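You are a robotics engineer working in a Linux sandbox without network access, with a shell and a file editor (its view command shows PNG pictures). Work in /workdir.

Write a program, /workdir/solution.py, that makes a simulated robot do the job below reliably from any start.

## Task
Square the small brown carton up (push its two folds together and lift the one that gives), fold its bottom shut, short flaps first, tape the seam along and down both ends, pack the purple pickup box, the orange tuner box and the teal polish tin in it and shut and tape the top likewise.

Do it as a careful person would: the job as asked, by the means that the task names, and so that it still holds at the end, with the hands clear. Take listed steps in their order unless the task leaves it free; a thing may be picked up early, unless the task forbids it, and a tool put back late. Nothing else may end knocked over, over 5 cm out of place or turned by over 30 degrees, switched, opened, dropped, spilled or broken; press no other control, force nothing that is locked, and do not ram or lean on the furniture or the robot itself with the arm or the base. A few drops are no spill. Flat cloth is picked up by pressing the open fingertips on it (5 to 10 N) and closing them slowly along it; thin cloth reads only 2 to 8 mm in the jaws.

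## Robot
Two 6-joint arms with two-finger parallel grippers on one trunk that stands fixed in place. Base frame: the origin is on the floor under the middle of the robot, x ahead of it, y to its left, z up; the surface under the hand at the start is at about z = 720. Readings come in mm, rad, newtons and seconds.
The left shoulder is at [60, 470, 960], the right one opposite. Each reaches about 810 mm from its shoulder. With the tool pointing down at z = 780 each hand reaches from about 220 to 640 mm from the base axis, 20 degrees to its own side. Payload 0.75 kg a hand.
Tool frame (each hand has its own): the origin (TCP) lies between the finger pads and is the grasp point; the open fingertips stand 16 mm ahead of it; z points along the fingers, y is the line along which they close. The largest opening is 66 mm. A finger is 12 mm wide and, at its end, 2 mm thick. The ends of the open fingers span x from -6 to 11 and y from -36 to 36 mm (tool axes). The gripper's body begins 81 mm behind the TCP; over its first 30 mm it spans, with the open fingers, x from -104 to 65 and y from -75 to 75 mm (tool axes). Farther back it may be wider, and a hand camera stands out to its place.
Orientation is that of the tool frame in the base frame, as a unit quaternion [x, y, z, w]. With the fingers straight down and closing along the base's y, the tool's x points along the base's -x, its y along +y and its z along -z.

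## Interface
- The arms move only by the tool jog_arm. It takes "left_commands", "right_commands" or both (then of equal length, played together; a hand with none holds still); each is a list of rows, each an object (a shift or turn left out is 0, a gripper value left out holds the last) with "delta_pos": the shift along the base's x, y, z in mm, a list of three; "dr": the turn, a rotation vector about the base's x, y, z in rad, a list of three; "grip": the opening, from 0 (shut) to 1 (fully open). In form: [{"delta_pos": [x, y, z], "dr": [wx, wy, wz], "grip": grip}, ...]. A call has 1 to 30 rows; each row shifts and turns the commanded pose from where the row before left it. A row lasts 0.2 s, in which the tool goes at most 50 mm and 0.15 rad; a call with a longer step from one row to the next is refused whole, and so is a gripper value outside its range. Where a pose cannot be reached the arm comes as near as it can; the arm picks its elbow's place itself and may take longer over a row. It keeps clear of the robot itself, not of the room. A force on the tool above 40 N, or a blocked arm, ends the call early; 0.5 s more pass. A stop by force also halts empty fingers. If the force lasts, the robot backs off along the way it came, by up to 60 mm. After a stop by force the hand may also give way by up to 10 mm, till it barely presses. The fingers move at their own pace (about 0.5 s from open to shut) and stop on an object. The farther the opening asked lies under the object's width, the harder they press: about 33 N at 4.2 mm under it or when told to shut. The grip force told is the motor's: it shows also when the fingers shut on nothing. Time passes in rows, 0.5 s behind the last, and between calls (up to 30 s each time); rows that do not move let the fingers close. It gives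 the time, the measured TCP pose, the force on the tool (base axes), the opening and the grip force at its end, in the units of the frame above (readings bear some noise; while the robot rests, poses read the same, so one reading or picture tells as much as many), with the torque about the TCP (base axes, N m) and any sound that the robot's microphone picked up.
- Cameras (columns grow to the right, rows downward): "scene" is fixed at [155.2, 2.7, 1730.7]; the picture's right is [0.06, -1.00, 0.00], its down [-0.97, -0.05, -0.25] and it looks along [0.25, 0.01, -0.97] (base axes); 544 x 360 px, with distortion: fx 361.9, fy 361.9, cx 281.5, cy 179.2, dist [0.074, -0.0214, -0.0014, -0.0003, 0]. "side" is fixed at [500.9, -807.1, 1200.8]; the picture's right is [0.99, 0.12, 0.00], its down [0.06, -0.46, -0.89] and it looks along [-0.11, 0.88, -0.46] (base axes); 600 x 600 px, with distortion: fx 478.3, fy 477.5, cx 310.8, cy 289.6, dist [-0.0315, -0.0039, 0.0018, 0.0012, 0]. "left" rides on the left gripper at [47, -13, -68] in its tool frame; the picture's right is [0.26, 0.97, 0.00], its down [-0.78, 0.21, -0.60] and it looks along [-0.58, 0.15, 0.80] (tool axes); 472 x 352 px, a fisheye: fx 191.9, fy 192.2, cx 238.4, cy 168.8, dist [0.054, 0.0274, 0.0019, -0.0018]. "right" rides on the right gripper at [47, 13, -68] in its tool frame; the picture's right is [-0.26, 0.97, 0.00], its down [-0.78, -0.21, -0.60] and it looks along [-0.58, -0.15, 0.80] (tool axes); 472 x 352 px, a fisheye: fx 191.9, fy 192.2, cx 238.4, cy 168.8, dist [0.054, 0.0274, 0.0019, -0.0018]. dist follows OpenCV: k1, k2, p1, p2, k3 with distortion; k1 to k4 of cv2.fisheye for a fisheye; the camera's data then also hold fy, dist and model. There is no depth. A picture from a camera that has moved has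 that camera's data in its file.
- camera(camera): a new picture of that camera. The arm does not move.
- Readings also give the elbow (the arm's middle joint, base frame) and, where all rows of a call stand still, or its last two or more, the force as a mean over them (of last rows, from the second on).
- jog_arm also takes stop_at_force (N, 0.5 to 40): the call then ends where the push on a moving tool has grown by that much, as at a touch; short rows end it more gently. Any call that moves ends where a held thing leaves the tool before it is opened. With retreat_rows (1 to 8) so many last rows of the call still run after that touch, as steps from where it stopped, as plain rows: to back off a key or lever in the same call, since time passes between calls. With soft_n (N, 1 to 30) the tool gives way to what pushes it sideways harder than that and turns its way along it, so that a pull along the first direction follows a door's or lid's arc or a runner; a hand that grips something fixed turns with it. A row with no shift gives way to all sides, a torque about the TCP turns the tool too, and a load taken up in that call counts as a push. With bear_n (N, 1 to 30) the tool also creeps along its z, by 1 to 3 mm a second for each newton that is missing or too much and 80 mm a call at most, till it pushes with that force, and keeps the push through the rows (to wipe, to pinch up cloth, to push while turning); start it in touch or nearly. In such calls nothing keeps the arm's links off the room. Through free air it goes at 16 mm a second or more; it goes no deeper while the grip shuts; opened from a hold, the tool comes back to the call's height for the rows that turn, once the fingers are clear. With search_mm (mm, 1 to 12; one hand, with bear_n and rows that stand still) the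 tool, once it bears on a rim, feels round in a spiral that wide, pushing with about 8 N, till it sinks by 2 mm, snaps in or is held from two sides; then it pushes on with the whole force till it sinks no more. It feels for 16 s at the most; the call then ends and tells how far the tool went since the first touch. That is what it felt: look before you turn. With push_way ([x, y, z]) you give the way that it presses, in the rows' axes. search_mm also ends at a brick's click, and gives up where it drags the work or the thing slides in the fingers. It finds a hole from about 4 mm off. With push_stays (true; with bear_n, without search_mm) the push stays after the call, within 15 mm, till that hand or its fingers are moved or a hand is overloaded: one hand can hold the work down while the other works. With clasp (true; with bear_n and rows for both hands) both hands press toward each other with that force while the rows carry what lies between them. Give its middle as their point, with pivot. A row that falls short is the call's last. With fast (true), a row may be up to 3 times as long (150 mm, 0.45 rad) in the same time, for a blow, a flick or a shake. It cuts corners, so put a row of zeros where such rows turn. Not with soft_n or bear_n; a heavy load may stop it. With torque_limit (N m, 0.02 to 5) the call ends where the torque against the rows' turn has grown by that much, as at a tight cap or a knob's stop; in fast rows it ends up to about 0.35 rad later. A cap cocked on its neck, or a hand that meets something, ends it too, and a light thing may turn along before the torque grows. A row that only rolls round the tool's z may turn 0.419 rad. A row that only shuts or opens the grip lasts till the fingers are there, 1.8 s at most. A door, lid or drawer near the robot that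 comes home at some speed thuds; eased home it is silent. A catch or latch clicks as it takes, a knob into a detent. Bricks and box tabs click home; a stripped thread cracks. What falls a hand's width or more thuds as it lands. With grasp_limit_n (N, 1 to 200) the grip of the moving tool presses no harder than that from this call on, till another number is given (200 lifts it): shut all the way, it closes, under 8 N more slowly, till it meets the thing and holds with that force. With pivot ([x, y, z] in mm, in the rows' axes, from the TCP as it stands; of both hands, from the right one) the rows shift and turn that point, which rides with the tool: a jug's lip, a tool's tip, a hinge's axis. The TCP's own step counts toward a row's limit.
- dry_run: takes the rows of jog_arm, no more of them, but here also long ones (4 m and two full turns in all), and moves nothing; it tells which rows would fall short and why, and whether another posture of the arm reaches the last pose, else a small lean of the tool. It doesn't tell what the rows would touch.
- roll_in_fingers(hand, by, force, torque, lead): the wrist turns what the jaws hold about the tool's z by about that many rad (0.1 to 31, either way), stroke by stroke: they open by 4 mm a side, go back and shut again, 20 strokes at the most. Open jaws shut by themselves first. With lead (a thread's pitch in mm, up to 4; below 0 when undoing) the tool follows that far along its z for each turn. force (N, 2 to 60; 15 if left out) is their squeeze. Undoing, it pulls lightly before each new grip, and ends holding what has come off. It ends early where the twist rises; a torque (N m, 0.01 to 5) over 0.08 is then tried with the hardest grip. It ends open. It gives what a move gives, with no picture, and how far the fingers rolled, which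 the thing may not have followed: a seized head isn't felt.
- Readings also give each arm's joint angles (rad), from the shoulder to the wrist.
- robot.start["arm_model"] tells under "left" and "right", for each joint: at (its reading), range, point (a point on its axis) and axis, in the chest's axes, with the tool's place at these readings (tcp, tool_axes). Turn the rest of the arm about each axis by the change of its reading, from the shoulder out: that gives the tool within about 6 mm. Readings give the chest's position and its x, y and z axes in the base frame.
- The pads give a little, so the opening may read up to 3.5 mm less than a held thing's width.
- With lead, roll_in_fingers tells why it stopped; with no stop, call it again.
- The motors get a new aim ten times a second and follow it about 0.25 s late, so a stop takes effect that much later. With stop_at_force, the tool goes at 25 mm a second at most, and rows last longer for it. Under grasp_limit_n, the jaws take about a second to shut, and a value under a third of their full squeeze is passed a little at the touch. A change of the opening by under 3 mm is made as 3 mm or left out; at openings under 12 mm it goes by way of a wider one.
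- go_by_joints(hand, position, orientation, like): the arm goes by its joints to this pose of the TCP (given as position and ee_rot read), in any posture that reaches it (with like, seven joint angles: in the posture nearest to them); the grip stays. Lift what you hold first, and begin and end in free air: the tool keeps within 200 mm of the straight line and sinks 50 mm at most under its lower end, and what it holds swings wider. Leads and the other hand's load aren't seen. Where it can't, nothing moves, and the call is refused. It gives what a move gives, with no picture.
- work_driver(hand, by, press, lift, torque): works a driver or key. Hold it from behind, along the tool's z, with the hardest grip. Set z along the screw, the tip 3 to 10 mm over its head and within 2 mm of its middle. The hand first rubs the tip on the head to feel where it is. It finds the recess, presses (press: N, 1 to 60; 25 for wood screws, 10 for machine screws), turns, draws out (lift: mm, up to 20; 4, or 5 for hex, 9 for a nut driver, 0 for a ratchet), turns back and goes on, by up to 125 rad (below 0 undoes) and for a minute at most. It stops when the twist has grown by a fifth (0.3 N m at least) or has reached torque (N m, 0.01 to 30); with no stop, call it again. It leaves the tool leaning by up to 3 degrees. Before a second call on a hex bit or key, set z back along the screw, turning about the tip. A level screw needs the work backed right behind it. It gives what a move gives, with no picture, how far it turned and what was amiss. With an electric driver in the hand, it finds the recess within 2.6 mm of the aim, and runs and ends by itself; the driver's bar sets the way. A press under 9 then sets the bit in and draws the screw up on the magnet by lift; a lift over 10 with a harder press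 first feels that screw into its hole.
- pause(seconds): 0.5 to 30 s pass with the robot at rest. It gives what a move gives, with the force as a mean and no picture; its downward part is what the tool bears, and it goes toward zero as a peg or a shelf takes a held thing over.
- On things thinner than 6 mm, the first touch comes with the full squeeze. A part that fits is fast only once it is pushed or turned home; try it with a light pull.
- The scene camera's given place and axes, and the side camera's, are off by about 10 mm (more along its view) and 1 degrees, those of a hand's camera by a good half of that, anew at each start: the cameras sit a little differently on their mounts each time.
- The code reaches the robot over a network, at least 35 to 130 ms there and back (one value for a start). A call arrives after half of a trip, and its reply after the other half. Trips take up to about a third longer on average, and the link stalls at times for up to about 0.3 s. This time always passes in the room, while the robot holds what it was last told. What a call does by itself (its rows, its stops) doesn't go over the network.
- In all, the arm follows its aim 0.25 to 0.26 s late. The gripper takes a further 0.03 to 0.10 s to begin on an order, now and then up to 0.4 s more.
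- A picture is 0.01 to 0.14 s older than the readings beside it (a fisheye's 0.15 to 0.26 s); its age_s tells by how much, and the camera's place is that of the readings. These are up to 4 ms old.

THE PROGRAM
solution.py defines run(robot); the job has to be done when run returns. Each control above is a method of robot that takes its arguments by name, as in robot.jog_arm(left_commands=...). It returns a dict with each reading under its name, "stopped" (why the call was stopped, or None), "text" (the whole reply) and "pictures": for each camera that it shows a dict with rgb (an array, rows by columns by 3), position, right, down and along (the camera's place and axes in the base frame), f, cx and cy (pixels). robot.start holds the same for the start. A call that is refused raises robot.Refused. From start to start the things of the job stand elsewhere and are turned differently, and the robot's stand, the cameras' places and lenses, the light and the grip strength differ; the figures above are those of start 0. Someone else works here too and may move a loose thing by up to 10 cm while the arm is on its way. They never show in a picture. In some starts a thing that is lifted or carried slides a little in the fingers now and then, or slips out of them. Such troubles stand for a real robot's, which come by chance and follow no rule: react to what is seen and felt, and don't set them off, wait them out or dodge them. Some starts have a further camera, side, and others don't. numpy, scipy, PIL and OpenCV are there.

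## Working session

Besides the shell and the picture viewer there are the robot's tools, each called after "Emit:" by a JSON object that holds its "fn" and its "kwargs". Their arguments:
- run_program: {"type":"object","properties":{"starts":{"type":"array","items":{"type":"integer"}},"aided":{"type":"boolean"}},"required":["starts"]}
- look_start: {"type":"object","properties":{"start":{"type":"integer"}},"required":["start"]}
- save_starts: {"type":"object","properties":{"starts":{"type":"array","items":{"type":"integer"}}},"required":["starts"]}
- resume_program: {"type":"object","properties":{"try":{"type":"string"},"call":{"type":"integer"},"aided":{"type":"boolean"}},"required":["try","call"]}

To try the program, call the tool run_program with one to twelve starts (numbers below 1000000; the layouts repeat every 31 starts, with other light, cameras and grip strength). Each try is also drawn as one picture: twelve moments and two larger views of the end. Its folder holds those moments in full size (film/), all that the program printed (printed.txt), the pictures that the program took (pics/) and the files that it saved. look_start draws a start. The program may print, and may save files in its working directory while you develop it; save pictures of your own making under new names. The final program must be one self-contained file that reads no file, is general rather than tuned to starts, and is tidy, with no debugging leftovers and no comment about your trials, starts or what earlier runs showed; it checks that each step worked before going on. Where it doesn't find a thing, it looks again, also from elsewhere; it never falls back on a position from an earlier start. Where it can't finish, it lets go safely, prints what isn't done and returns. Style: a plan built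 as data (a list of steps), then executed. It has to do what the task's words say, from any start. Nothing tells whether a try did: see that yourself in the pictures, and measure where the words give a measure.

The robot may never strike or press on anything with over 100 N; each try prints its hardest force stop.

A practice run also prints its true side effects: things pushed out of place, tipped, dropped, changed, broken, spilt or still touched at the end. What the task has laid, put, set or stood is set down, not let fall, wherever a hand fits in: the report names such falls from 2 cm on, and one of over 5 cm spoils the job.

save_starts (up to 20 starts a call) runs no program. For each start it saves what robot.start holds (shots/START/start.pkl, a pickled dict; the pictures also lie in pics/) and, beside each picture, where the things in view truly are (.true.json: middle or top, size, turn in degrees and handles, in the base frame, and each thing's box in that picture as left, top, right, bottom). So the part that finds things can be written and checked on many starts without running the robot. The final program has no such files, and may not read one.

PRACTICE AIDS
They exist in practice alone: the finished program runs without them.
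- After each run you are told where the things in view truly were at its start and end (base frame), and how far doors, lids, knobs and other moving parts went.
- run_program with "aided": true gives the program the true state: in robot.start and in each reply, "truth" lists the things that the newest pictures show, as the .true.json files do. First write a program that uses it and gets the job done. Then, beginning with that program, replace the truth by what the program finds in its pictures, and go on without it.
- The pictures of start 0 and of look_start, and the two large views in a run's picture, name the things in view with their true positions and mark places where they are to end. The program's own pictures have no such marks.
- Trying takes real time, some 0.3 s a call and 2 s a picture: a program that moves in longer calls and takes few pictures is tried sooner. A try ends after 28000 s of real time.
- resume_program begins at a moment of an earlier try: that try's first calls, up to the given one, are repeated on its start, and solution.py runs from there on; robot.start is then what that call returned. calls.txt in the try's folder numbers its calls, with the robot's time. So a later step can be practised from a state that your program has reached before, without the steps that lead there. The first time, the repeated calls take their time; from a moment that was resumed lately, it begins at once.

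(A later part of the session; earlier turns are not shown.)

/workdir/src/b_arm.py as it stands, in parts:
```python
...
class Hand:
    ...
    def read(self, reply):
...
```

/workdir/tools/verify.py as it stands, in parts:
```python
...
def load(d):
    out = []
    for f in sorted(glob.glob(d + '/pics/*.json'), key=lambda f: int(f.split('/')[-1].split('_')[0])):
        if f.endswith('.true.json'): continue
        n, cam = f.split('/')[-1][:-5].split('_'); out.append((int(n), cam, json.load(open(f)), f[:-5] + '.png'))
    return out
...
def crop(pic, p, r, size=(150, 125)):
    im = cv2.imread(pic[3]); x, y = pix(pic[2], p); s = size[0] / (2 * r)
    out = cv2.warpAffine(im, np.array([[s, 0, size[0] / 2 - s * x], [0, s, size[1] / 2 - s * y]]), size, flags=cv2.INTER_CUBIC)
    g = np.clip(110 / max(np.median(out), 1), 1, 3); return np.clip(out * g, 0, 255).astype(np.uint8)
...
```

View /workdir/runs/115_start3153/film.png

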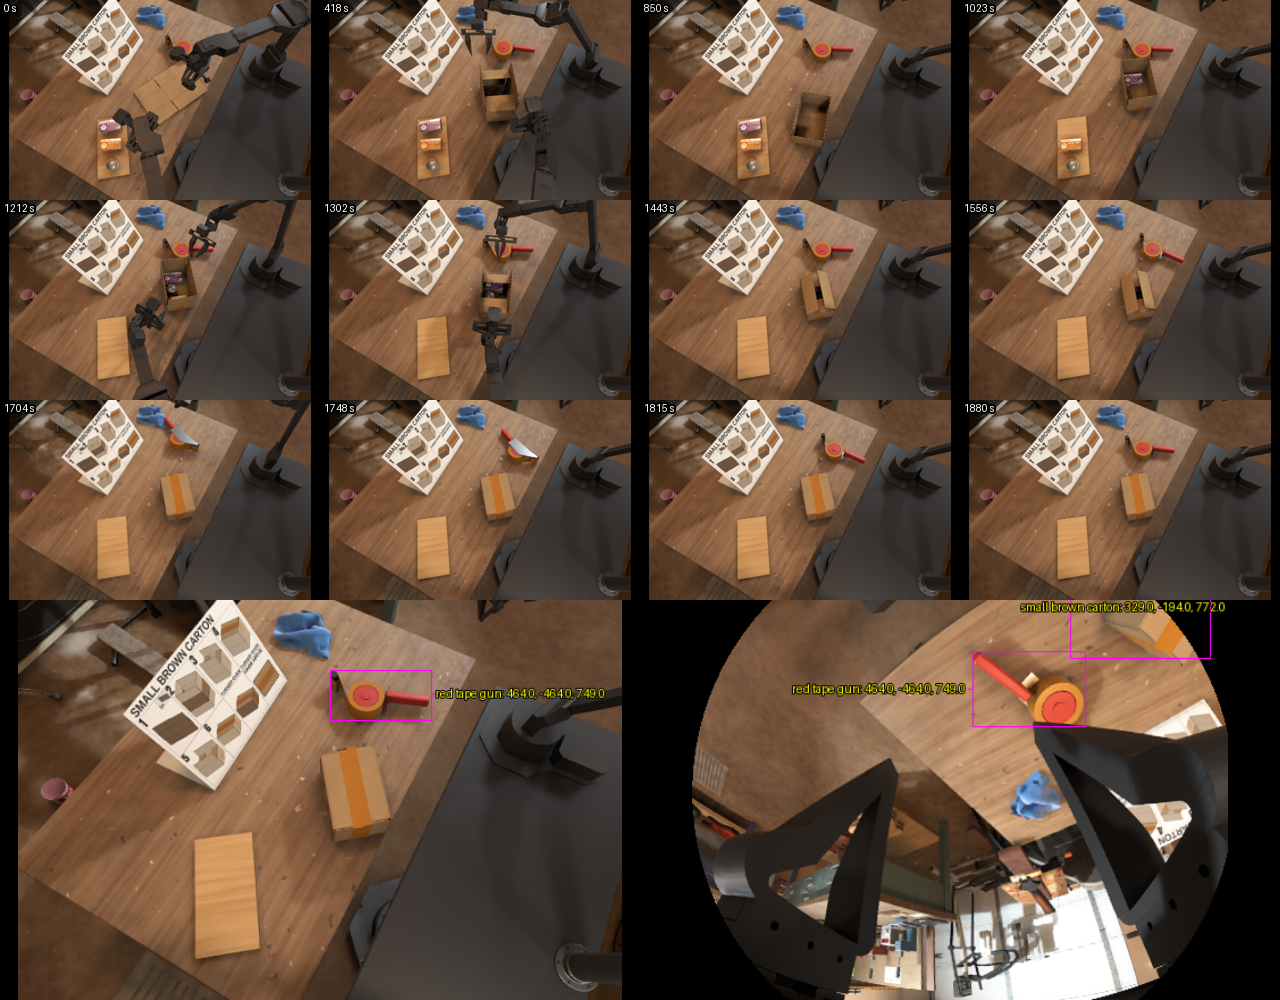

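```bash
cd /workdir; python3 - <<'EOF'
import sys; sys.argv=['x']
exec(open('/workdir/tools/verify.py').read().split("if __name__")[0])
P = {p[0]: p for p in load('/workdir/runs/115_start3153') if p[0]}
C = np.array([388, -148, 790]); u = np.array([np.cos(np.radians(-49)), np.sin(np.radians(-49)), 0])
S = (300, 250)
r1 = [crop(P[421], C + (0,0,90), 66, S), crop(P[423], C + (0,0,70) - u*108, 80, S), crop(P[424], C + (0,0,70) + u*108, 80, S), crop(P[692], (418,-195,780), 66, S)]
r2 = [crop(P[1049], C + (0,0,20), 66, S), crop(P[1051], C - u*108, 80, S), crop(P[1052], C + u*108, 80, S), crop(P[711], (397,-135,780), 66, S)]
r3 = [crop(P[k], (560,-520,740), 70, S) for k in (4, 822, 980, 1074)]
cv2.imwrite('/workdir/view/m.png', np.vstack([np.hstack(r) for r in (r1, r2, r3)]))
EOF
```

```text
(no output)
```

View /workdir/view/m.png

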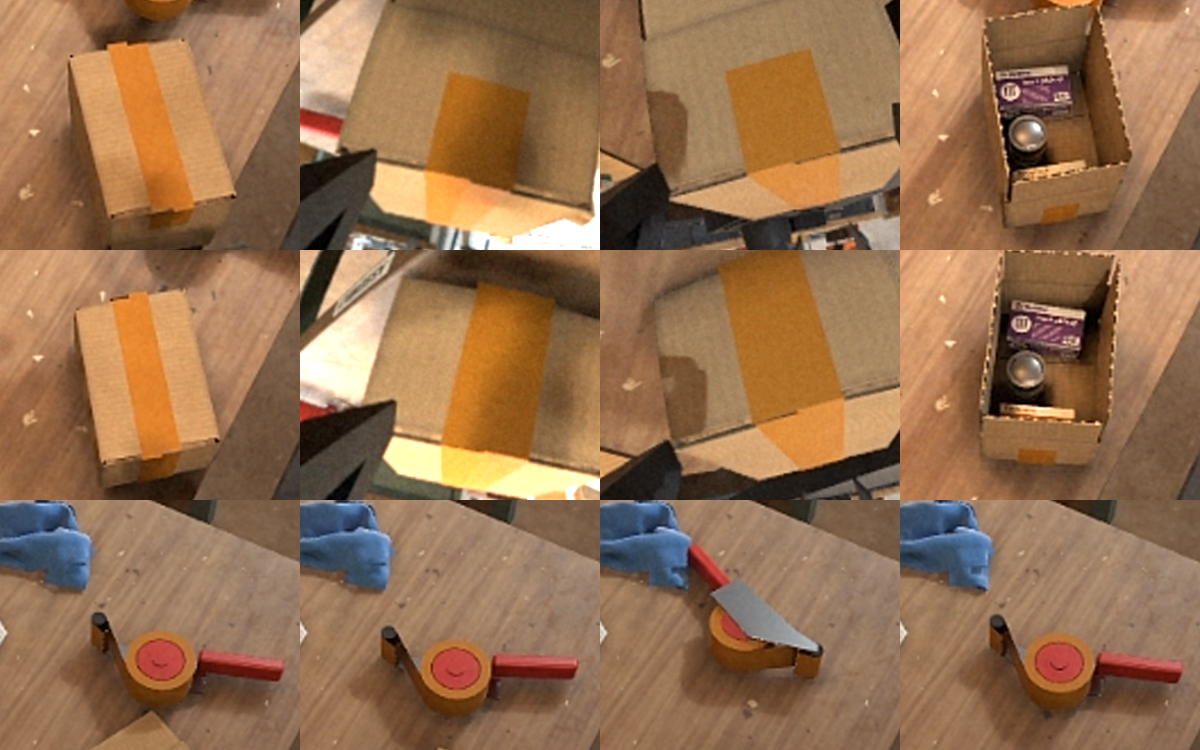

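Emit:
{"fn": "run_program", "kwargs": {"starts": [3134,3135,3136,3137,3138,3139,3140,3141,3142,3143,3144,3145]}}

```text
start 3134: the program ran to its end; ended at 1822 s after 912 calls; force stops 0; side effects: none; picture: runs/116_start3134/film.png
truly, at the start (base frame, mm): small brown carton middle [373.0, -180.0, 722.0], turned -89.0 degrees; purple pickup box middle [289.0, 46.0, 749.0], turned 128.0 degrees; small brown carton inside top [328.0, -181.0, 793.0], turned -89.0 degrees; orange tuner box middle [367.0, 101.0, 751.0], turned 121.0 degrees; teal polish tin middle [444.0, 156.0, 754.0], turned 125.0 degrees; small brown carton back wall middle [376.0, -320.0, 731.0], turned to 178.0 degrees (shut 90.0, open 0.0); small brown carton back bottom flap middle [289.0, -322.0, 731.0], turned to 0.0 degrees (shut 90.0, open 0.0); small brown carton back top flap middle [462.0, -318.0, 731.0], turned to 0.0 degrees (shut 90.0, open 0.0); small brown carton front bottom flap middle [286.0, -182.0, 722.0], turned to 0.0 degrees (shut 90.0, open 0.0); small brown carton left wall middle [372.0, -145.0, 728.0], turned to 2.0 degrees (shut 90.0, open 0.0); small brown carton left bottom flap middle [289.0, -146.0, 728.0], turned to 0.0 degrees (shut 90.0, open 0.0); small brown carton front top flap middle [459.0, -178.0, 722.0], turned to 0.0 degrees (shut 90.0, open 0.0); small brown carton left top flap middle [454.0, -143.0, 728.0], turned to 0.0 degrees (shut 90.0, open 0.0); red tape gun middle [358.0, -559.0, 749.0], turned 21.0 degrees; order board middle [367.0, 101.0, 724.0], turned 125.0 degrees
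truly, at the end (base frame, mm): small brown carton middle [333.0, -196.0, 772.0], turned 128.0 degrees; red tape gun middle [368.0, -551.0, 749.0], turned 22.0 degrees
truly, parts that move: small brown carton back wall turns from 90 (shut) to 0 (open) degrees: 178 at the start, 45 to 178 on the way, 92.7 at the end; small brown carton back bottom flap turns from 90 (shut) to 0 (open) degrees: 0 at the start, -1.2 to 90.3 on the way, 90 at the end; small brown carton back top flap turns from 90 (shut) to 0 (open) degrees: 0 at the start, -1.1 to 90.4 on the way, 90.3 at the end; small brown carton front bottom flap turns from 90 (shut) to 0 (open) degrees: 0 at the start, 0 to 90.4 on the way, 90 at the end; small brown carton left wall turns from 90 (shut) to 0 (open) degrees: 2 at the start, 2 to 135 on the way, 87.3 at the end; small brown carton left bottom flap turns from 90 (shut) to 0 (open) degrees: 0 at the start, -5 to 124.5 on the way, 89.7 at the end; small brown carton front top flap turns from 90 (shut) to 0 (open) degrees: 0 at the start, -1.8 to 90.3 on the way, 90.2 at the end; small brown carton left top flap turns from 90 (shut) to 0 (open) degrees: 0 at the start, 0 to 118.2 on the way, 90 at the end
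fold the long bottom flaps: the carton is not where or as it should be
fold the long bottom flaps: the carton is not where or as it should be
fold the long bottom flaps: the carton is not where or as it should be
The carton is packed, shut and taped.

start 3135: the program ran to its end; ended at 1787 s after 941 calls; force stops 0; side effects: none; picture: runs/116_start3135/film.png
truly, at the start (base frame, mm): small brown carton middle [426.0, 6.0, 722.0], turned -77.0 degrees; purple pickup box middle [571.0, 234.0, 749.0], turned -83.0 degrees; small brown carton inside top [383.0, -4.0, 793.0], turned -77.0 degrees; orange tuner box middle [476.0, 228.0, 751.0], turned -90.0 degrees; teal polish tin middle [381.0, 221.0, 754.0], turned -86.0 degrees; order board middle [476.0, 228.0, 724.0], turned -86.0 degrees; small brown carton back bottom flap middle [373.0, -150.0, 731.0], turned to 0.0 degrees (shut 90.0, open 0.0); small brown carton right bottom flap middle [385.0, -183.0, 724.0], turned to -0.0 degrees (shut 90.0, open 0.0); small brown carton front bottom flap middle [342.0, -14.0, 722.0], turned to 0.0 degrees (shut 90.0, open 0.0); small brown carton back wall middle [457.0, -131.0, 731.0], turned to 178.0 degrees (shut 90.0, open 0.0); small brown carton left bottom flap middle [338.0, 21.0, 728.0], turned to 0.0 degrees (shut 90.0, open 0.0); small brown carton left wall middle [418.0, 40.0, 728.0], turned to 2.0 degrees (shut 90.0, open 0.0); small brown carton left top flap middle [499.0, 58.0, 728.0], turned to 0.0 degrees (shut 90.0, open 0.0); small brown carton back top flap middle [542.0, -111.0, 731.0], turned to 0.0 degrees (shut 90.0, open 0.0); small brown carton right top flap middle [546.0, -147.0, 724.0], turned to -0.0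 degrees (shut 90.0, open 0.0); small brown carton front top flap middle [510.0, 25.0, 722.0], turned to 0.0 degrees (shut 90.0, open 0.0)
truly, at the end (base frame, mm): small brown carton middle [336.0, -194.0, 772.0], turned 129.0 degrees; red tape gun middle [446.0, -344.0, 749.0], turned -5.0 degrees
truly, parts that move: small brown carton back bottom flap turns from 90 (shut) to 0 (open) degrees: 0 at the start, -1 to 90.3 on the way, 90 at the end; small brown carton right bottom flap turns from 90 (shut) to 0 (open) degrees: -0 at the start, -5.2 to 121.5 on the way, 89.7 at the end; small brown carton front bottom flap turns from 90 (shut) to 0 (open) degrees: 0 at the start, -0.1 to 90.3 on the way, 90 at the end; small brown carton back wall turns from 90 (shut) to 0 (open) degrees: 178 at the start, 45 to 178 on the way, 92.7 at the end; small brown carton left bottom flap turns from 90 (shut) to 0 (open) degrees: 0 at the start, -3.9 to 124.7 on the way, 89.7 at the end; small brown carton left wall turns from 90 (shut) to 0 (open) degrees: 2 at the start, 2 to 135 on the way, 87.3 at the end; small brown carton left top flap turns from 90 (shut) to 0 (open) degrees: 0 at the start, -0.7 to 125.1 on the way, 90 at the end; small brown carton back top flap turns from 90 (shut) to 0 (open) degrees: 0 at the start, -1.6 to 90.3 on the way, 90.3 at the end
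pack the purple box: a finger has landed on the purple box
sliding the orange box to its end: stopped in row 11 (right hand): the held thing left the tool; the commanded pose is now the measured one
The carton is packed, shut and taped.

start 3136: the program ran to its end; ended at 1755 s after 934 calls; force stops 0; side effects: none; picture: runs/116_start3136/film.png
truly, at the start (base frame, mm): small brown carton middle [304.0, -135.0, 722.0], turned -76.0 degrees; purple pickup box middle [299.0, 251.0, 749.0], turned 19.0 degrees; small brown carton inside top [261.0, -145.0, 793.0], turned -76.0 degrees; orange tuner box middle [326.0, 160.0, 751.0], turned 12.0 degrees; teal polish tin middle [353.0, 69.0, 754.0], turned 16.0 degrees; small brown carton back top flap middle [421.0, -250.0, 731.0], turned to 0.0 degrees (shut 90.0, open 0.0); small brown carton back wall middle [337.0, -271.0, 731.0], turned to 178.0 degrees (shut 90.0, open 0.0); small brown carton front top flap middle [388.0, -115.0, 722.0], turned to 0.0 degrees (shut 90.0, open 0.0); small brown carton right top flap middle [425.0, -285.0, 724.0], turned to -0.0 degrees (shut 90.0, open 0.0); small brown carton right wall middle [345.0, -305.0, 724.0], turned to 2.0 degrees (shut 90.0, open 0.0); small brown carton left top flap middle [376.0, -81.0, 728.0], turned to 0.0 degrees (shut 90.0, open 0.0); order board middle [326.0, 160.0, 724.0], turned 16.0 degrees; small brown carton left wall middle [296.0, -101.0, 728.0], turned to 2.0 degrees (shut 90.0, open 0.0); small brown carton back bottom flap middle [253.0, -291.0, 731.0], turned to 0.0 degrees (shut 90.0, open 0.0); small brown carton front bottom flap middle [220.0, -155.0, 722.0], turned to 0.0 degrees (shut 90.0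, open 0.0); small brown carton right bottom flap middle [265.0, -324.0, 724.0], turned to -0.0 degrees (shut 90.0, open 0.0)
truly, at the end (base frame, mm): small brown carton middle [337.0, -196.0, 772.0], turned 128.0 degrees; red tape gun middle [385.0, -456.0, 749.0], turned -18.0 degrees
truly, parts that move: small brown carton back top flap turns from 90 (shut) to 0 (open) degrees: 0 at the start, -1.8 to 90.3 on the way, 90.3 at the end; small brown carton back wall turns from 90 (shut) to 0 (open) degrees: 178 at the start, 45 to 178 on the way, 92.8 at the end; small brown carton front top flap turns from 90 (shut) to 0 (open) degrees: 0 at the start, -1 to 90.3 on the way, 90.2 at the end; small brown carton right top flap turns from 90 (shut) to 0 (open) degrees: -0 at the start, -1 to 119.7 on the way, 90 at the end; small brown carton right wall turns from 90 (shut) to 0 (open) degrees: 2 at the start, 2 to 135 on the way, 87.2 at the end; small brown carton left top flap turns from 90 (shut) to 0 (open) degrees: 0 at the start, -0.2 to 117.8 on the way, 90 at the end; small brown carton left wall turns from 90 (shut) to 0 (open) degrees: 2 at the start, 2 to 135 on the way, 87.2 at the end; small brown carton back bottom flap turns from 90 (shut) to 0 (open) degrees: 0 at the start, -1.2 to 90.3 on the way, 90 at the end
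tape the top: stopped in row 19 (right hand): the held thing left the tool; the commanded pose is now the measured one
The carton is packed, shut and taped.

start 3137: the program ran to its end; ended at 1918 s after 1005 calls; force stops 1, the hardest at 40 N; side effects: none; picture: runs/116_start3137/film.png
truly, at the start (base frame, mm): small brown carton middle [307.0, -4.0, 722.0], turned -53.0 degrees; purple pickup box middle [401.0, 432.0, 749.0], turned 6.0 degrees; small brown carton inside top [271.0, -31.0, 793.0], turned -53.0 degrees; orange tuner box middle [406.0, 337.0, 751.0], turned -1.0 degrees; teal polish tin middle [411.0, 242.0, 754.0], turned 3.0 degrees; order board middle [406.0, 337.0, 724.0], turned 3.0 degrees; small brown carton left wall middle [285.0, 24.0, 728.0], turned to 2.0 degrees (shut 90.0, open 0.0); small brown carton back wall middle [391.0, -115.0, 731.0], turned to 178.0 degrees (shut 90.0, open 0.0); small brown carton front top flap middle [375.0, 48.0, 722.0], turned to 0.0 degrees (shut 90.0, open 0.0); small brown carton left top flap middle [351.0, 74.0, 728.0], turned to 0.0 degrees (shut 90.0, open 0.0); small brown carton back top flap middle [460.0, -63.0, 731.0], turned to 0.0 degrees (shut 90.0, open 0.0); small brown carton left bottom flap middle [220.0, -26.0, 728.0], turned to 0.0 degrees (shut 90.0, open 0.0); small brown carton front bottom flap middle [238.0, -56.0, 722.0], turned to 0.0 degrees (shut 90.0, open 0.0); small brown carton back bottom flap middle [322.0, -168.0, 731.0], turned to 0.0 degrees (shut 90.0, open 0.0); small brown carton right wall middle [412.0, -144.0, 724.0], turned to 2.0 degrees (shut 90.0, open 0.0); small brown carton right top flap middle [478.0, -94.0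, 724.0], turned to -0.0 degrees (shut 90.0, open 0.0)
truly, at the end (base frame, mm): small brown carton middle [328.0, -195.0, 772.0], turned 127.0 degrees; red tape gun middle [402.0, -393.0, 749.0], turned -13.0 degrees; order board middle [406.0, 337.0, 724.0], turned 3.0 degrees
truly, parts that move: small brown carton left wall turns from 90 (shut) to 0 (open) degrees: 2 at the start, 2 to 135 on the way, 87.3 at the end; small brown carton back wall turns from 90 (shut) to 0 (open) degrees: 178 at the start, 45 to 178 on the way, 92.7 at the end; small brown carton front top flap turns from 90 (shut) to 0 (open) degrees: 0 at the start, -1.4 to 90.3 on the way, 90.2 at the end; small brown carton left top flap turns from 90 (shut) to 0 (open) degrees: 0 at the start, -0.3 to 123.8 on the way, 90 at the end; small brown carton back top flap turns from 90 (shut) to 0 (open) degrees: 0 at the start, -1.7 to 90.4 on the way, 90.3 at the end; small brown carton left bottom flap turns from 90 (shut) to 0 (open) degrees: 0 at the start, -4.1 to 124.2 on the way, 89.7 at the end; small brown carton front bottom flap turns from 90 (shut) to 0 (open) degrees: 0 at the start, 0 to 90.4 on the way, 90 at the end; small brown carton back bottom flap turns from 90 (shut) to 0 (open) degrees: 0 at the start, -1.8 to 90.3 on the way, 90 at the end
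square the carton up: stopped in row 21 (right hand): the arm was blocked (hand on something outside); the commanded pose is now the measured one
square the carton up: stopped in row 7 (right hand): the force on the tool passed its limit at 40 N (the readings are from after the stop); the commanded pose is now the measured one
The carton is packed, shut and taped.

start 3138: the program ran to its end; ended at 1715 s after 947 calls; force stops 0; side effects: none; picture: runs/116_start3138/film.png
truly, at the start (base frame, mm): small brown carton middle [420.0, -43.0, 722.0], turned -68.0 degrees; purple pickup box middle [468.0, 285.0, 749.0], turned 61.0 degrees; small brown carton inside top [378.0, -60.0, 793.0], turned -68.0 degrees; orange tuner box middle [549.0, 235.0, 751.0], turned 54.0 degrees; teal polish tin middle [629.0, 184.0, 754.0], turned 58.0 degrees; small brown carton left bottom flap middle [330.0, -41.0, 728.0], turned to 0.0 degrees (shut 90.0, open 0.0); small brown carton front bottom flap middle [340.0, -75.0, 722.0], turned to 0.0 degrees (shut 90.0, open 0.0); small brown carton back bottom flap middle [392.0, -205.0, 731.0], turned to 0.0 degrees (shut 90.0, open 0.0); small brown carton left wall middle [406.0, -10.0, 728.0], turned to 2.0 degrees (shut 90.0, open 0.0); small brown carton back wall middle [472.0, -173.0, 731.0], turned to 178.0 degrees (shut 90.0, open 0.0); small brown carton right bottom flap middle [409.0, -236.0, 724.0], turned to -0.0 degrees (shut 90.0, open 0.0); small brown carton right wall middle [485.0, -205.0, 724.0], turned to 2.0 degrees (shut 90.0, open 0.0); small brown carton left top flap middle [483.0, 20.0, 728.0], turned to 0.0 degrees (shut 90.0, open 0.0); small brown carton front top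 flap middle [500.0, -11.0, 722.0], turned to 0.0 degrees (shut 90.0, open 0.0); small brown carton back top flap middle [552.0, -140.0, 731.0], turned to 0.0 degrees (shut 90.0, open 0.0); order board middle [549.0, 235.0, 724.0], turned 58.0 degrees
truly, at the end (base frame, mm): small brown carton middle [333.0, -194.0, 772.0], turned 127.0 degrees; red tape gun middle [392.0, -409.0, 749.0], turned -12.0 degrees
truly, parts that move: small brown carton left bottom flap turns from 90 (shut) to 0 (open) degrees: 0 at the start, -2.9 to 124.3 on the way, 89.7 at the end; small brown carton front bottom flap turns from 90 (shut) to 0 (open) degrees: 0 at the start, 0 to 90.3 on the way, 90 at the end; small brown carton back bottom flap turns from 90 (shut) to 0 (open) degrees: 0 at the start, -1.5 to 90.3 on the way, 90 at the end; small brown carton left wall turns from 90 (shut) to 0 (open) degrees: 2 at the start, 2 to 135 on the way, 87.3 at the end; small brown carton back wall turns from 90 (shut) to 0 (open) degrees: 178 at the start, 45 to 178 on the way, 92.7 at the end; small brown carton right bottom flap turns from 90 (shut) to 0 (open) degrees: -0 at the start, -5.2 to 121.5 on the way, 89.7 at the end; small brown carton right wall turns from 90 (shut) to 0 (open) degrees: 2 at the start, 2 to 135 on the way, 87.3 at the end; small brown carton left top flap turns from 90 (shut) to 0 (open) degrees: 0 at the start, 0 to 118 on the way, 90 at the end
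pack the orange box: the orange box has moved
The carton is packed, shut and taped.

start 3139: the program ran to its end; ended at 1961 s after 1043 calls; force stops 0; side effects: none; picture: runs/116_start3139/film.png
truly, at the start (base frame, mm): small brown carton middle [357.0, -88.0, 722.0], turned -96.0 degrees; purple pickup box middle [477.0, 131.0, 749.0], turned -122.0 degrees; small brown carton inside top [313.0, -84.0, 793.0], turned -96.0 degrees; orange tuner box middle [399.0, 186.0, 751.0], turned -129.0 degrees; teal polish tin middle [322.0, 241.0, 754.0], turned -125.0 degrees; order board middle [399.0, 186.0, 724.0], turned -125.0 degrees; small brown carton back wall middle [342.0, -228.0, 731.0], turned to 178.0 degrees (shut 90.0, open 0.0); small brown carton back bottom flap middle [256.0, -218.0, 731.0], turned to 0.0 degrees (shut 90.0, open 0.0); small brown carton front bottom flap middle [271.0, -79.0, 722.0], turned to 0.0 degrees (shut 90.0, open 0.0); small brown carton left wall middle [361.0, -54.0, 728.0], turned to 2.0 degrees (shut 90.0, open 0.0); small brown carton left bottom flap middle [279.0, -45.0, 728.0], turned to 0.0 degrees (shut 90.0, open 0.0); small brown carton right wall middle [338.0, -263.0, 724.0], turned to 2.0 degrees (shut 90.0, open 0.0); small brown carton right bottom flap middle [256.0, -254.0, 724.0], turned to -0.0 degrees (shut 90.0, open 0.0); small brown carton back top flap middle [428.0, -237.0, 731.0], turned to 0.0 degrees (shut 90.0, open 0.0); small brown carton front top flap middle [443.0, -98.0, 722.0], turned to 0.0 degrees (shut 90.0, open 0.0); small brown carton left top flap middle [443.0, -62.0, 728.0], turned to 0.0 degrees (shut 90.0, open 0.0)
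truly, at the end (base frame, mm): small brown carton middle [334.0, -203.0, 772.0], turned 128.0 degrees; red tape gun middle [382.0, -511.0, 749.0], turned 4.0 degrees
truly, parts that move: small brown carton back wall turns from 90 (shut) to 0 (open) degrees: 178 at the start, 45 to 178 on the way, 92.8 at the end; small brown carton back bottom flap turns from 90 (shut) to 0 (open) degrees: 0 at the start, 0 to 90.3 on the way, 90 at the end; small brown carton front bottom flap turns from 90 (shut) to 0 (open) degrees: 0 at the start, 0 to 90.4 on the way, 90 at the end; small brown carton left wall turns from 90 (shut) to 0 (open) degrees: 2 at the start, 2 to 135 on the way, 87.2 at the end; small brown carton left bottom flap turns from 90 (shut) to 0 (open) degrees: 0 at the start, -4 to 124.4 on the way, 89.7 at the end; small brown carton right wall turns from 90 (shut) to 0 (open) degrees: 2 at the start, 2 to 135 on the way, 87.2 at the end; small brown carton right bottom flap turns from 90 (shut) to 0 (open) degrees: -0 at the start, -5.2 to 122.4 on the way, 89.7 at the end; small brown carton back top flap turns from 90 (shut) to 0 (open) degrees: 0 at the start, -1.2 to 90.4 on the way, 90.3 at the end
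fold the long top flaps: a long flap has not stayed folded
tape the top: the roller is not where it should be on the carton
The carton is packed, shut and taped.

start 3140: the program ran to its end; ended at 1241 s after 665 calls; force stops 0; side effects: none; picture: runs/116_start3140/film.png
truly, at the start (base frame, mm): small brown carton middle [366.0, -120.0, 722.0], turned -85.0 degrees; purple pickup box middle [492.0, 91.0, 749.0], turned -171.0 degrees; small brown carton inside top [321.0, -124.0, 793.0], turned -85.0 degrees; orange tuner box middle [482.0, 185.0, 751.0], turned -178.0 degrees; teal polish tin middle [473.0, 280.0, 754.0], turned -174.0 degrees; small brown carton left wall middle [363.0, -85.0, 728.0], turned to 2.0 degrees (shut 90.0, open 0.0); small brown carton left bottom flap middle [281.0, -92.0, 728.0], turned to 0.0 degrees (shut 90.0, open 0.0); small brown carton front bottom flap middle [280.0, -127.0, 722.0], turned to 0.0 degrees (shut 90.0, open 0.0); small brown carton back wall middle [377.0, -260.0, 731.0], turned to 178.0 degrees (shut 90.0, open 0.0); small brown carton back bottom flap middle [291.0, -267.0, 731.0], turned to 0.0 degrees (shut 90.0, open 0.0); small brown carton left top flap middle [445.0, -78.0, 728.0], turned to 0.0 degrees (shut 90.0, open 0.0); small brown carton front top flap middle [452.0, -113.0, 722.0], turned to 0.0 degrees (shut 90.0, open 0.0); small brown carton back top flap middle [463.0, -253.0, 731.0], turned to 0.0 degrees (shut 90.0, open 0.0); order board middle [482.0, 185.0, 724.0], turned -174.0 degrees; carton leaflet middle [693.0, -260.0, 853.0], turned -103.0 degrees; red tape gun middle [359.0, -492.0, 749.0], turned -5.0 degrees
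truly, at the end (base frame, mm): small brown carton middle [363.0, -240.0, 772.0], turned 128.0 degrees; purple pickup box middle [492.0, 91.0, 749.0], turned -171.0 degrees; small brown carton inside top [420.0, -196.0, 728.0], turned 128.0 degrees; orange tuner box middle [346.0, 38.0, 742.0], turned -137.0 degrees; teal polish tin middle [473.0, 280.0, 754.0], turned -174.0 degrees; red tape gun middle [369.0, -468.0, 749.0], turned 16.0 degrees; small brown carton front top flap middle [363.0, -240.0, 859.0], turned to 0.3 degrees (shut 90.0, open 0.0); small brown carton left top flap middle [483.0, -278.0, 855.0], turned to 0.0 degrees (shut 90.0, open 0.0)
truly, parts that move: small brown carton left wall turns from 90 (shut) to 0 (open) degrees: 2 at the start, 2 to 135 on the way, 87.3 at the end; small brown carton left bottom flap turns from 90 (shut) to 0 (open) degrees: 0 at the start, -4.5 to 124 on the way, 89.9 at the end; small brown carton front bottom flap turns from 90 (shut) to 0 (open) degrees: 0 at the start, 0 to 90.3 on the way, 90.2 at the end; small brown carton back wall turns from 90 (shut) to 0 (open) degrees: 178 at the start, 45 to 178 on the way, 92.7 at the end; small brown carton back bottom flap turns from 90 (shut) to 0 (open) degrees: 0 at the start, -0.8 to 90.3 on the way, 90.2 at the end; small brown carton left top flap turns from 90 (shut) to 0 (open) degrees: 0 at the start, 0 to 0 on the way, 0 at the end; small brown carton front top flap turns from 90 (shut) to 0 (open) degrees: 0 at the start, -3.6 to 1.6 on the way, 0.3 at the end; small brown carton back top flap turns from 90 (shut) to 0 (open) degrees: 0 at the start, -0.3 to 5.6 on the way, 0.9 at the end
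pack the purple box: the purple box has moved
pack the purple box: the purple box is not between the fingers
pack the purple box: the purple box is not between the fingers
pack the purple box: the purple box is not between the fingers
pack the purple box: the purple box is not between the fingers
pack the purple box: the purple box is not to be seen
pack the purple box: the purple box has moved
Not done: pack the purple box; pack the orange box; pack the tin; fold the short top flaps; fold the long top flaps; tape the top; leave the gun where it was

start 3141: the program ran to its end; ended at 1814 s after 972 calls; force stops 0; side effects: none; picture: runs/116_start3141/film.png
truly, at the start (base frame, mm): purple pickup box middle [549.0, 118.0, 749.0], turned -113.0 degrees; small brown carton inside top [356.0, -102.0, 793.0], turned -119.0 degrees; orange tuner box middle [464.0, 160.0, 751.0], turned -120.0 degrees; teal polish tin middle [379.0, 202.0, 754.0], turned -116.0 degrees; small brown carton back wall middle [328.0, -246.0, 731.0], turned to 178.0 degrees (shut 90.0, open 0.0); small brown carton back top flap middle [403.0, -288.0, 731.0], turned to 0.0 degrees (shut 90.0, open 0.0); small brown carton right wall middle [310.0, -277.0, 724.0], turned to 2.0 degrees (shut 90.0, open 0.0); small brown carton back bottom flap middle [252.0, -204.0, 731.0], turned to 0.0 degrees (shut 90.0, open 0.0); small brown carton left wall middle [412.0, -93.0, 728.0], turned to 2.0 degrees (shut 90.0, open 0.0); small brown carton right top flap middle [383.0, -317.0, 724.0], turned to -0.0 degrees (shut 90.0, open 0.0); small brown carton front top flap middle [471.0, -166.0, 722.0], turned to 0.0 degrees (shut 90.0, open 0.0); small brown carton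 left top flap middle [484.0, -133.0, 728.0], turned to 0.0 degrees (shut 90.0, open 0.0); small brown carton right bottom flap middle [238.0, -237.0, 724.0], turned to -0.0 degrees (shut 90.0, open 0.0); small brown carton front bottom flap middle [320.0, -82.0, 722.0], turned to 0.0 degrees (shut 90.0, open 0.0); small brown carton left bottom flap middle [340.0, -53.0, 728.0], turned to 0.0 degrees (shut 90.0, open 0.0); order board middle [464.0, 160.0, 724.0], turned -116.0 degrees
truly, at the end (base frame, mm): small brown carton middle [341.0, -194.0, 772.0], turned 127.0 degrees; red tape gun middle [450.0, -457.0, 749.0], turned -25.0 degrees
truly, parts that move: small brown carton back wall turns from 90 (shut) to 0 (open) degrees: 178 at the start, 45 to 178 on the way, 92.8 at the end; small brown carton back top flap turns from 90 (shut) to 0 (open) degrees: 0 at the start, -0.7 to 90.3 on the way, 90.3 at the end; small brown carton right wall turns from 90 (shut) to 0 (open) degrees: 2 at the start, 2 to 135 on the way, 87.2 at the end; small brown carton back bottom flap turns from 90 (shut) to 0 (open) degrees: 0 at the start, -0.9 to 90.3 on the way, 90 at the end; small brown carton left wall turns from 90 (shut) to 0 (open) degrees: 2 at the start, 2 to 135 on the way, 87.2 at the end; small brown carton right top flap turns from 90 (shut) to 0 (open) degrees: -0 at the start, -2.7 to 120.1 on the way, 90 at the end; small brown carton front top flap turns from 90 (shut) to 0 (open) degrees: 0 at the start, -1.6 to 90.3 on the way, 90.3 at the end; small brown carton left top flap turns from 90 (shut) to 0 (open) degrees: 0 at the start, 0 to 123.8 on the way, 90 at the end
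pack the tin: stopped in row 6 (left hand): the held thing left the tool; the commanded pose is now the measured one
tape the top: stopped in row 14 (right hand): the held thing left the tool; the commanded pose is now the measured one
The carton is packed, shut and taped.

start 3142: the program ran to its end; ended at 1693 s after 905 calls; force stops 0; side effects: none; picture: runs/116_start3142/film.png
truly, at the start (base frame, mm): small brown carton middle [376.0, -41.0, 722.0], turned -98.0 degrees; purple pickup box middle [335.0, 240.0, 749.0], turned 86.0 degrees; small brown carton inside top [332.0, -35.0, 793.0], turned -98.0 degrees; orange tuner box middle [429.0, 228.0, 751.0], turned 79.0 degrees; teal polish tin middle [524.0, 216.0, 754.0], turned 83.0 degrees; small brown carton left bottom flap middle [299.0, 5.0, 728.0], turned to 0.0 degrees (shut 90.0, open 0.0); small brown carton front bottom flap middle [290.0, -30.0, 722.0], turned to 0.0 degrees (shut 90.0, open 0.0); small brown carton left wall middle [381.0, -6.0, 728.0], turned to 2.0 degrees (shut 90.0, open 0.0); small brown carton back bottom flap middle [272.0, -168.0, 731.0], turned to 0.0 degrees (shut 90.0, open 0.0); small brown carton back wall middle [357.0, -180.0, 731.0], turned to 178.0 degrees (shut 90.0, open 0.0); small brown carton left top flap middle [462.0, -18.0, 728.0], turned to 0.0 degrees (shut 90.0, open 0.0); small brown carton front top flap middle [461.0, -53.0, 722.0], turned to 0.0 degrees (shut 90.0, open 0.0); small brown carton back top flap middle [443.0, -191.0, 731.0], turned to 0.0 degrees (shut 90.0, open 0.0); order board middle [429.0, 228.0, 724.0], turned 83.0 degrees
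truly, at the end (base frame, mm): small brown carton middle [332.0, -194.0, 772.0], turned 128.0 degrees; red tape gun middle [401.0, -438.0, 749.0], turned 21.0 degrees
truly, parts that move: small brown carton left bottom flap turns from 90 (shut) to 0 (open) degrees: 0 at the start, -5 to 124.6 on the way, 89.7 at the end; small brown carton front bottom flap turns from 90 (shut) to 0 (open) degrees: 0 at the start, 0 to 90.3 on the way, 90 at the end; small brown carton left wall turns from 90 (shut) to 0 (open) degrees: 2 at the start, 2 to 135 on the way, 87.2 at the end; small brown carton back bottom flap turns from 90 (shut) to 0 (open) degrees: 0 at the start, -0.7 to 90.3 on the way, 90 at the end; small brown carton back wall turns from 90 (shut) to 0 (open) degrees: 178 at the start, 45 to 178 on the way, 92.8 at the end; small brown carton left top flap turns from 90 (shut) to 0 (open) degrees: 0 at the start, -0.5 to 118.1 on the way, 90 at the end; small brown carton front top flap turns from 90 (shut) to 0 (open) degrees: 0 at the start, -1.7 to 90.3 on the way, 90.3 at the end; small brown carton back top flap turns from 90 (shut) to 0 (open) degrees: 0 at the start, -1.8 to 90.4 on the way, 90.3 at the end
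pack the purple box: stopped in row 3 (left hand): the held thing left the tool; the commanded pose is now the measured one
The carton is packed, shut and taped.

start 3143: the program ran to its end; ended at 1627 s after 883 calls; force stops 0; side effects: none; picture: runs/116_start3143/film.png
truly, at the start (base frame, mm): small brown carton middle [362.0, -113.0, 722.0], turned -62.0 degrees; purple pickup box middle [330.0, 100.0, 749.0], turned -169.0 degrees; small brown carton inside top [322.0, -134.0, 793.0], turned -62.0 degrees; orange tuner box middle [316.0, 194.0, 751.0], turned -176.0 degrees; teal polish tin middle [302.0, 288.0, 754.0], turned -172.0 degrees; small brown carton back wall middle [427.0, -237.0, 731.0], turned to 178.0 degrees (shut 90.0, open 0.0); small brown carton back bottom flap middle [351.0, -277.0, 731.0], turned to 0.0 degrees (shut 90.0, open 0.0); small brown carton front bottom flap middle [285.0, -154.0, 722.0], turned to 0.0 degrees (shut 90.0, open 0.0); small brown carton right wall middle [444.0, -268.0, 724.0], turned to 2.0 degrees (shut 90.0, open 0.0); small brown carton left wall middle [345.0, -82.0, 728.0], turned to 2.0 degrees (shut 90.0, open 0.0); small brown carton right bottom flap middle [371.0, -306.0, 724.0], turned to -0.0 degrees (shut 90.0, open 0.0); small brown carton left bottom flap middle [272.0, -121.0, 728.0], turned to 0.0 degrees (shut 90.0, open 0.0); small brown carton back top flap middle [503.0, -197.0, 731.0], turned to 0.0 degrees (shut 90.0, open 0.0); small brown carton front top flap middle [438.0, -73.0, 722.0], turned to 0.0 degrees (shut 90.0, open 0.0); small brown carton right top flap middle [516.0, -229.0, 724.0], turned to -0.0 degrees (shut 90.0, open 0.0);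 small brown carton left top flap middle [418.0, -44.0, 728.0], turned to 0.0 degrees (shut 90.0, open 0.0)
truly, at the end (base frame, mm): small brown carton middle [337.0, -193.0, 772.0], turned 128.0 degrees; red tape gun middle [360.0, -469.0, 749.0], turned -26.0 degrees
truly, parts that move: small brown carton back wall turns from 90 (shut) to 0 (open) degrees: 178 at the start, 45 to 178 on the way, 92.8 at the end; small brown carton back bottom flap turns from 90 (shut) to 0 (open) degrees: 0 at the start, -1.6 to 90.3 on the way, 90 at the end; small brown carton front bottom flap turns from 90 (shut) to 0 (open) degrees: 0 at the start, 0 to 90.3 on the way, 90 at the end; small brown carton right wall turns from 90 (shut) to 0 (open) degrees: 2 at the start, 2 to 135 on the way, 87.2 at the end; small brown carton left wall turns from 90 (shut) to 0 (open) degrees: 2 at the start, 2 to 135 on the way, 87.2 at the end; small brown carton right bottom flap turns from 90 (shut) to 0 (open) degrees: -0 at the start, -5.1 to 121.2 on the way, 89.7 at the end; small brown carton left bottom flap turns from 90 (shut) to 0 (open) degrees: 0 at the start, -3 to 124.4 on the way, 89.7 at the end; small brown carton back top flap turns from 90 (shut) to 0 (open) degrees: 0 at the start, -1 to 90.3 on the way, 90.3 at the end
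The carton is packed, shut and taped.

start 3144: the program ran to its end; ended at 1762 s after 972 calls; force stops 0; side effects: none; picture: runs/116_start3144/film.png
truly, at the start (base frame, mm): purple pickup box middle [379.0, 175.0, 749.0], turned 77.0 degrees; small brown carton inside top [395.0, -150.0, 793.0], turned -103.0 degrees; orange tuner box middle [470.0, 148.0, 751.0], turned 70.0 degrees; teal polish tin middle [561.0, 122.0, 754.0], turned 74.0 degrees; order board middle [470.0, 148.0, 724.0], turned 74.0 degrees; small brown carton back bottom flap middle [324.0, -277.0, 731.0], turned to 0.0 degrees (shut 90.0, open 0.0); small brown carton back wall middle [408.0, -296.0, 731.0], turned to 178.0 degrees (shut 90.0, open 0.0); small brown carton front bottom flap middle [354.0, -140.0, 722.0], turned to 0.0 degrees (shut 90.0, open 0.0); small brown carton left bottom flap middle [366.0, -107.0, 728.0], turned to 0.0 degrees (shut 90.0, open 0.0); small brown carton right bottom flap middle [320.0, -312.0, 724.0], turned to -0.0 degrees (shut 90.0, open 0.0); small brown carton left wall middle [446.0, -125.0, 728.0], turned to 2.0 degrees (shut 90.0, open 0.0); small brown carton right wall middle [400.0, -330.0, 724.0], turned to 2.0 degrees (shut 90.0, open 0.0); small brown carton back top flap middle [492.0, -315.0, 731.0], turned to 0.0 degrees (shut 90.0, open 0.0); small brown carton front top flap middle [523.0, -178.0, 722.0], turned to 0.0 degrees (shut 90.0, open 0.0); small brown carton left top flap middle [527.0, -143.0, 728.0], turned to 0.0 degrees (shut 90.0, open 0.0); small brown carton right top flap middle [481.0, -348.0, 724.0], turned to -0.0 degrees (shut 90.0, open 0.0)
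truly, at the end (base frame, mm): small brown carton middle [333.0, -194.0, 772.0], turned 127.0 degrees; red tape gun middle [392.0, -527.0, 749.0], turned 10.0 degrees
truly, parts that move: small brown carton back bottom flap turns from 90 (shut) to 0 (open) degrees: 0 at the start, -3.9 to 90.3 on the way, 90 at the end; small brown carton back wall turns from 90 (shut) to 0 (open) degrees: 178 at the start, 45 to 178 on the way, 92.7 at the end; small brown carton front bottom flap turns from 90 (shut) to 0 (open) degrees: 0 at the start, 0 to 90.4 on the way, 90 at the end; small brown carton left bottom flap turns from 90 (shut) to 0 (open) degrees: 0 at the start, -4.2 to 124.8 on the way, 89.7 at the end; small brown carton right bottom flap turns from 90 (shut) to 0 (open) degrees: -0 at the start, -5.1 to 121.4 on the way, 89.7 at the end; small brown carton left wall turns from 90 (shut) to 0 (open) degrees: 2 at the start, 2 to 135 on the way, 87.3 at the end; small brown carton right wall turns from 90 (shut) to 0 (open) degrees: 2 at the start, 2 to 135 on the way, 87.3 at the end; small brown carton back top flap turns from 90 (shut) to 0 (open) degrees: 0 at the start, -1.8 to 90.3 on the way, 90.3 at the end
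pack the purple box: the purple box has moved
pack the tin: stopped in row 5 (right hand): the held thing left the tool; the commanded pose is now the measured one
The carton is packed, shut and taped.

start 3145: the program ran to its end; ended at 2081 s after 1129 calls; force stops 0; side effects: none; picture: runs/116_start3145/film.png
truly, at the start (base frame, mm): small brown carton middle [405.0, -157.0, 722.0], turned -95.0 degrees; purple pickup box middle [416.0, 273.0, 749.0], turned 17.0 degrees; small brown carton inside top [360.0, -153.0, 793.0], turned -95.0 degrees; orange tuner box middle [440.0, 181.0, 751.0], turned 10.0 degrees; teal polish tin middle [463.0, 89.0, 754.0], turned 14.0 degrees; order board middle [440.0, 181.0, 724.0], turned 14.0 degrees; small brown carton left wall middle [408.0, -122.0, 728.0], turned to 2.0 degrees (shut 90.0, open 0.0); small brown carton front bottom flap middle [319.0, -149.0, 722.0], turned to 0.0 degrees (shut 90.0, open 0.0); small brown carton left bottom flap middle [326.0, -115.0, 728.0], turned to 0.0 degrees (shut 90.0, open 0.0); small brown carton back wall middle [393.0, -296.0, 731.0], turned to 178.0 degrees (shut 90.0, open 0.0); small brown carton back bottom flap middle [307.0, -289.0, 731.0], turned to 0.0 degrees (shut 90.0, open 0.0); small brown carton left top flap middle [490.0, -129.0, 728.0], turned to 0.0 degrees (shut 90.0, open 0.0); small brown carton front top flap middle [491.0, -164.0, 722.0], turned to 0.0 degrees (shut 90.0, open 0.0); small brown carton right wall middle [389.0, -331.0, 724.0], turned to 2.0 degrees (shut 90.0, open 0.0); small brown carton right bottom flap middle [307.0, -324.0, 724.0], turned to -0.0 degrees (shut 90.0, open 0.0); small brown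 carton back top flap middle [479.0, -304.0, 731.0], turned to 0.0 degrees (shut 90.0, open 0.0)
truly, at the end (base frame, mm): small brown carton middle [334.0, -193.0, 772.0], turned 129.0 degrees; red tape gun middle [413.0, -521.0, 749.0], turned 14.0 degrees
truly, parts that move: small brown carton left wall turns from 90 (shut) to 0 (open) degrees: 2 at the start, 2 to 135 on the way, 87.3 at the end; small brown carton front bottom flap turns from 90 (shut) to 0 (open) degrees: 0 at the start, 0 to 90.4 on the way, 90 at the end; small brown carton left bottom flap turns from 90 (shut) to 0 (open) degrees: 0 at the start, -4.2 to 124.5 on the way, 89.7 at the end; small brown carton back wall turns from 90 (shut) to 0 (open) degrees: 178 at the start, 45 to 178 on the way, 92.7 at the end; small brown carton back bottom flap turns from 90 (shut) to 0 (open) degrees: 0 at the start, 0 to 90.3 on the way, 90 at the end; small brown carton left top flap turns from 90 (shut) to 0 (open) degrees: 0 at the start, 0 to 118.3 on the way, 90 at the end; small brown carton front top flap turns from 90 (shut) to 0 (open) degrees: 0 at the start, -0.7 to 90.3 on the way, 90.3 at the end; small brown carton right wall turns from 90 (shut) to 0 (open) degrees: 2 at the start, 2 to 135 on the way, 87.3 at the end
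tape the bottom: stopped in row 6 (right hand): the held thing left the tool; the commanded pose is now the measured one
tape the bottom: stopped in row 8 (right hand): the held thing left the tool; the commanded pose is now the measured one
tape the top: stopped in row 30 (right hand): the held thing left the tool; the commanded pose is now the measured one
The carton is packed, shut and taped.
```

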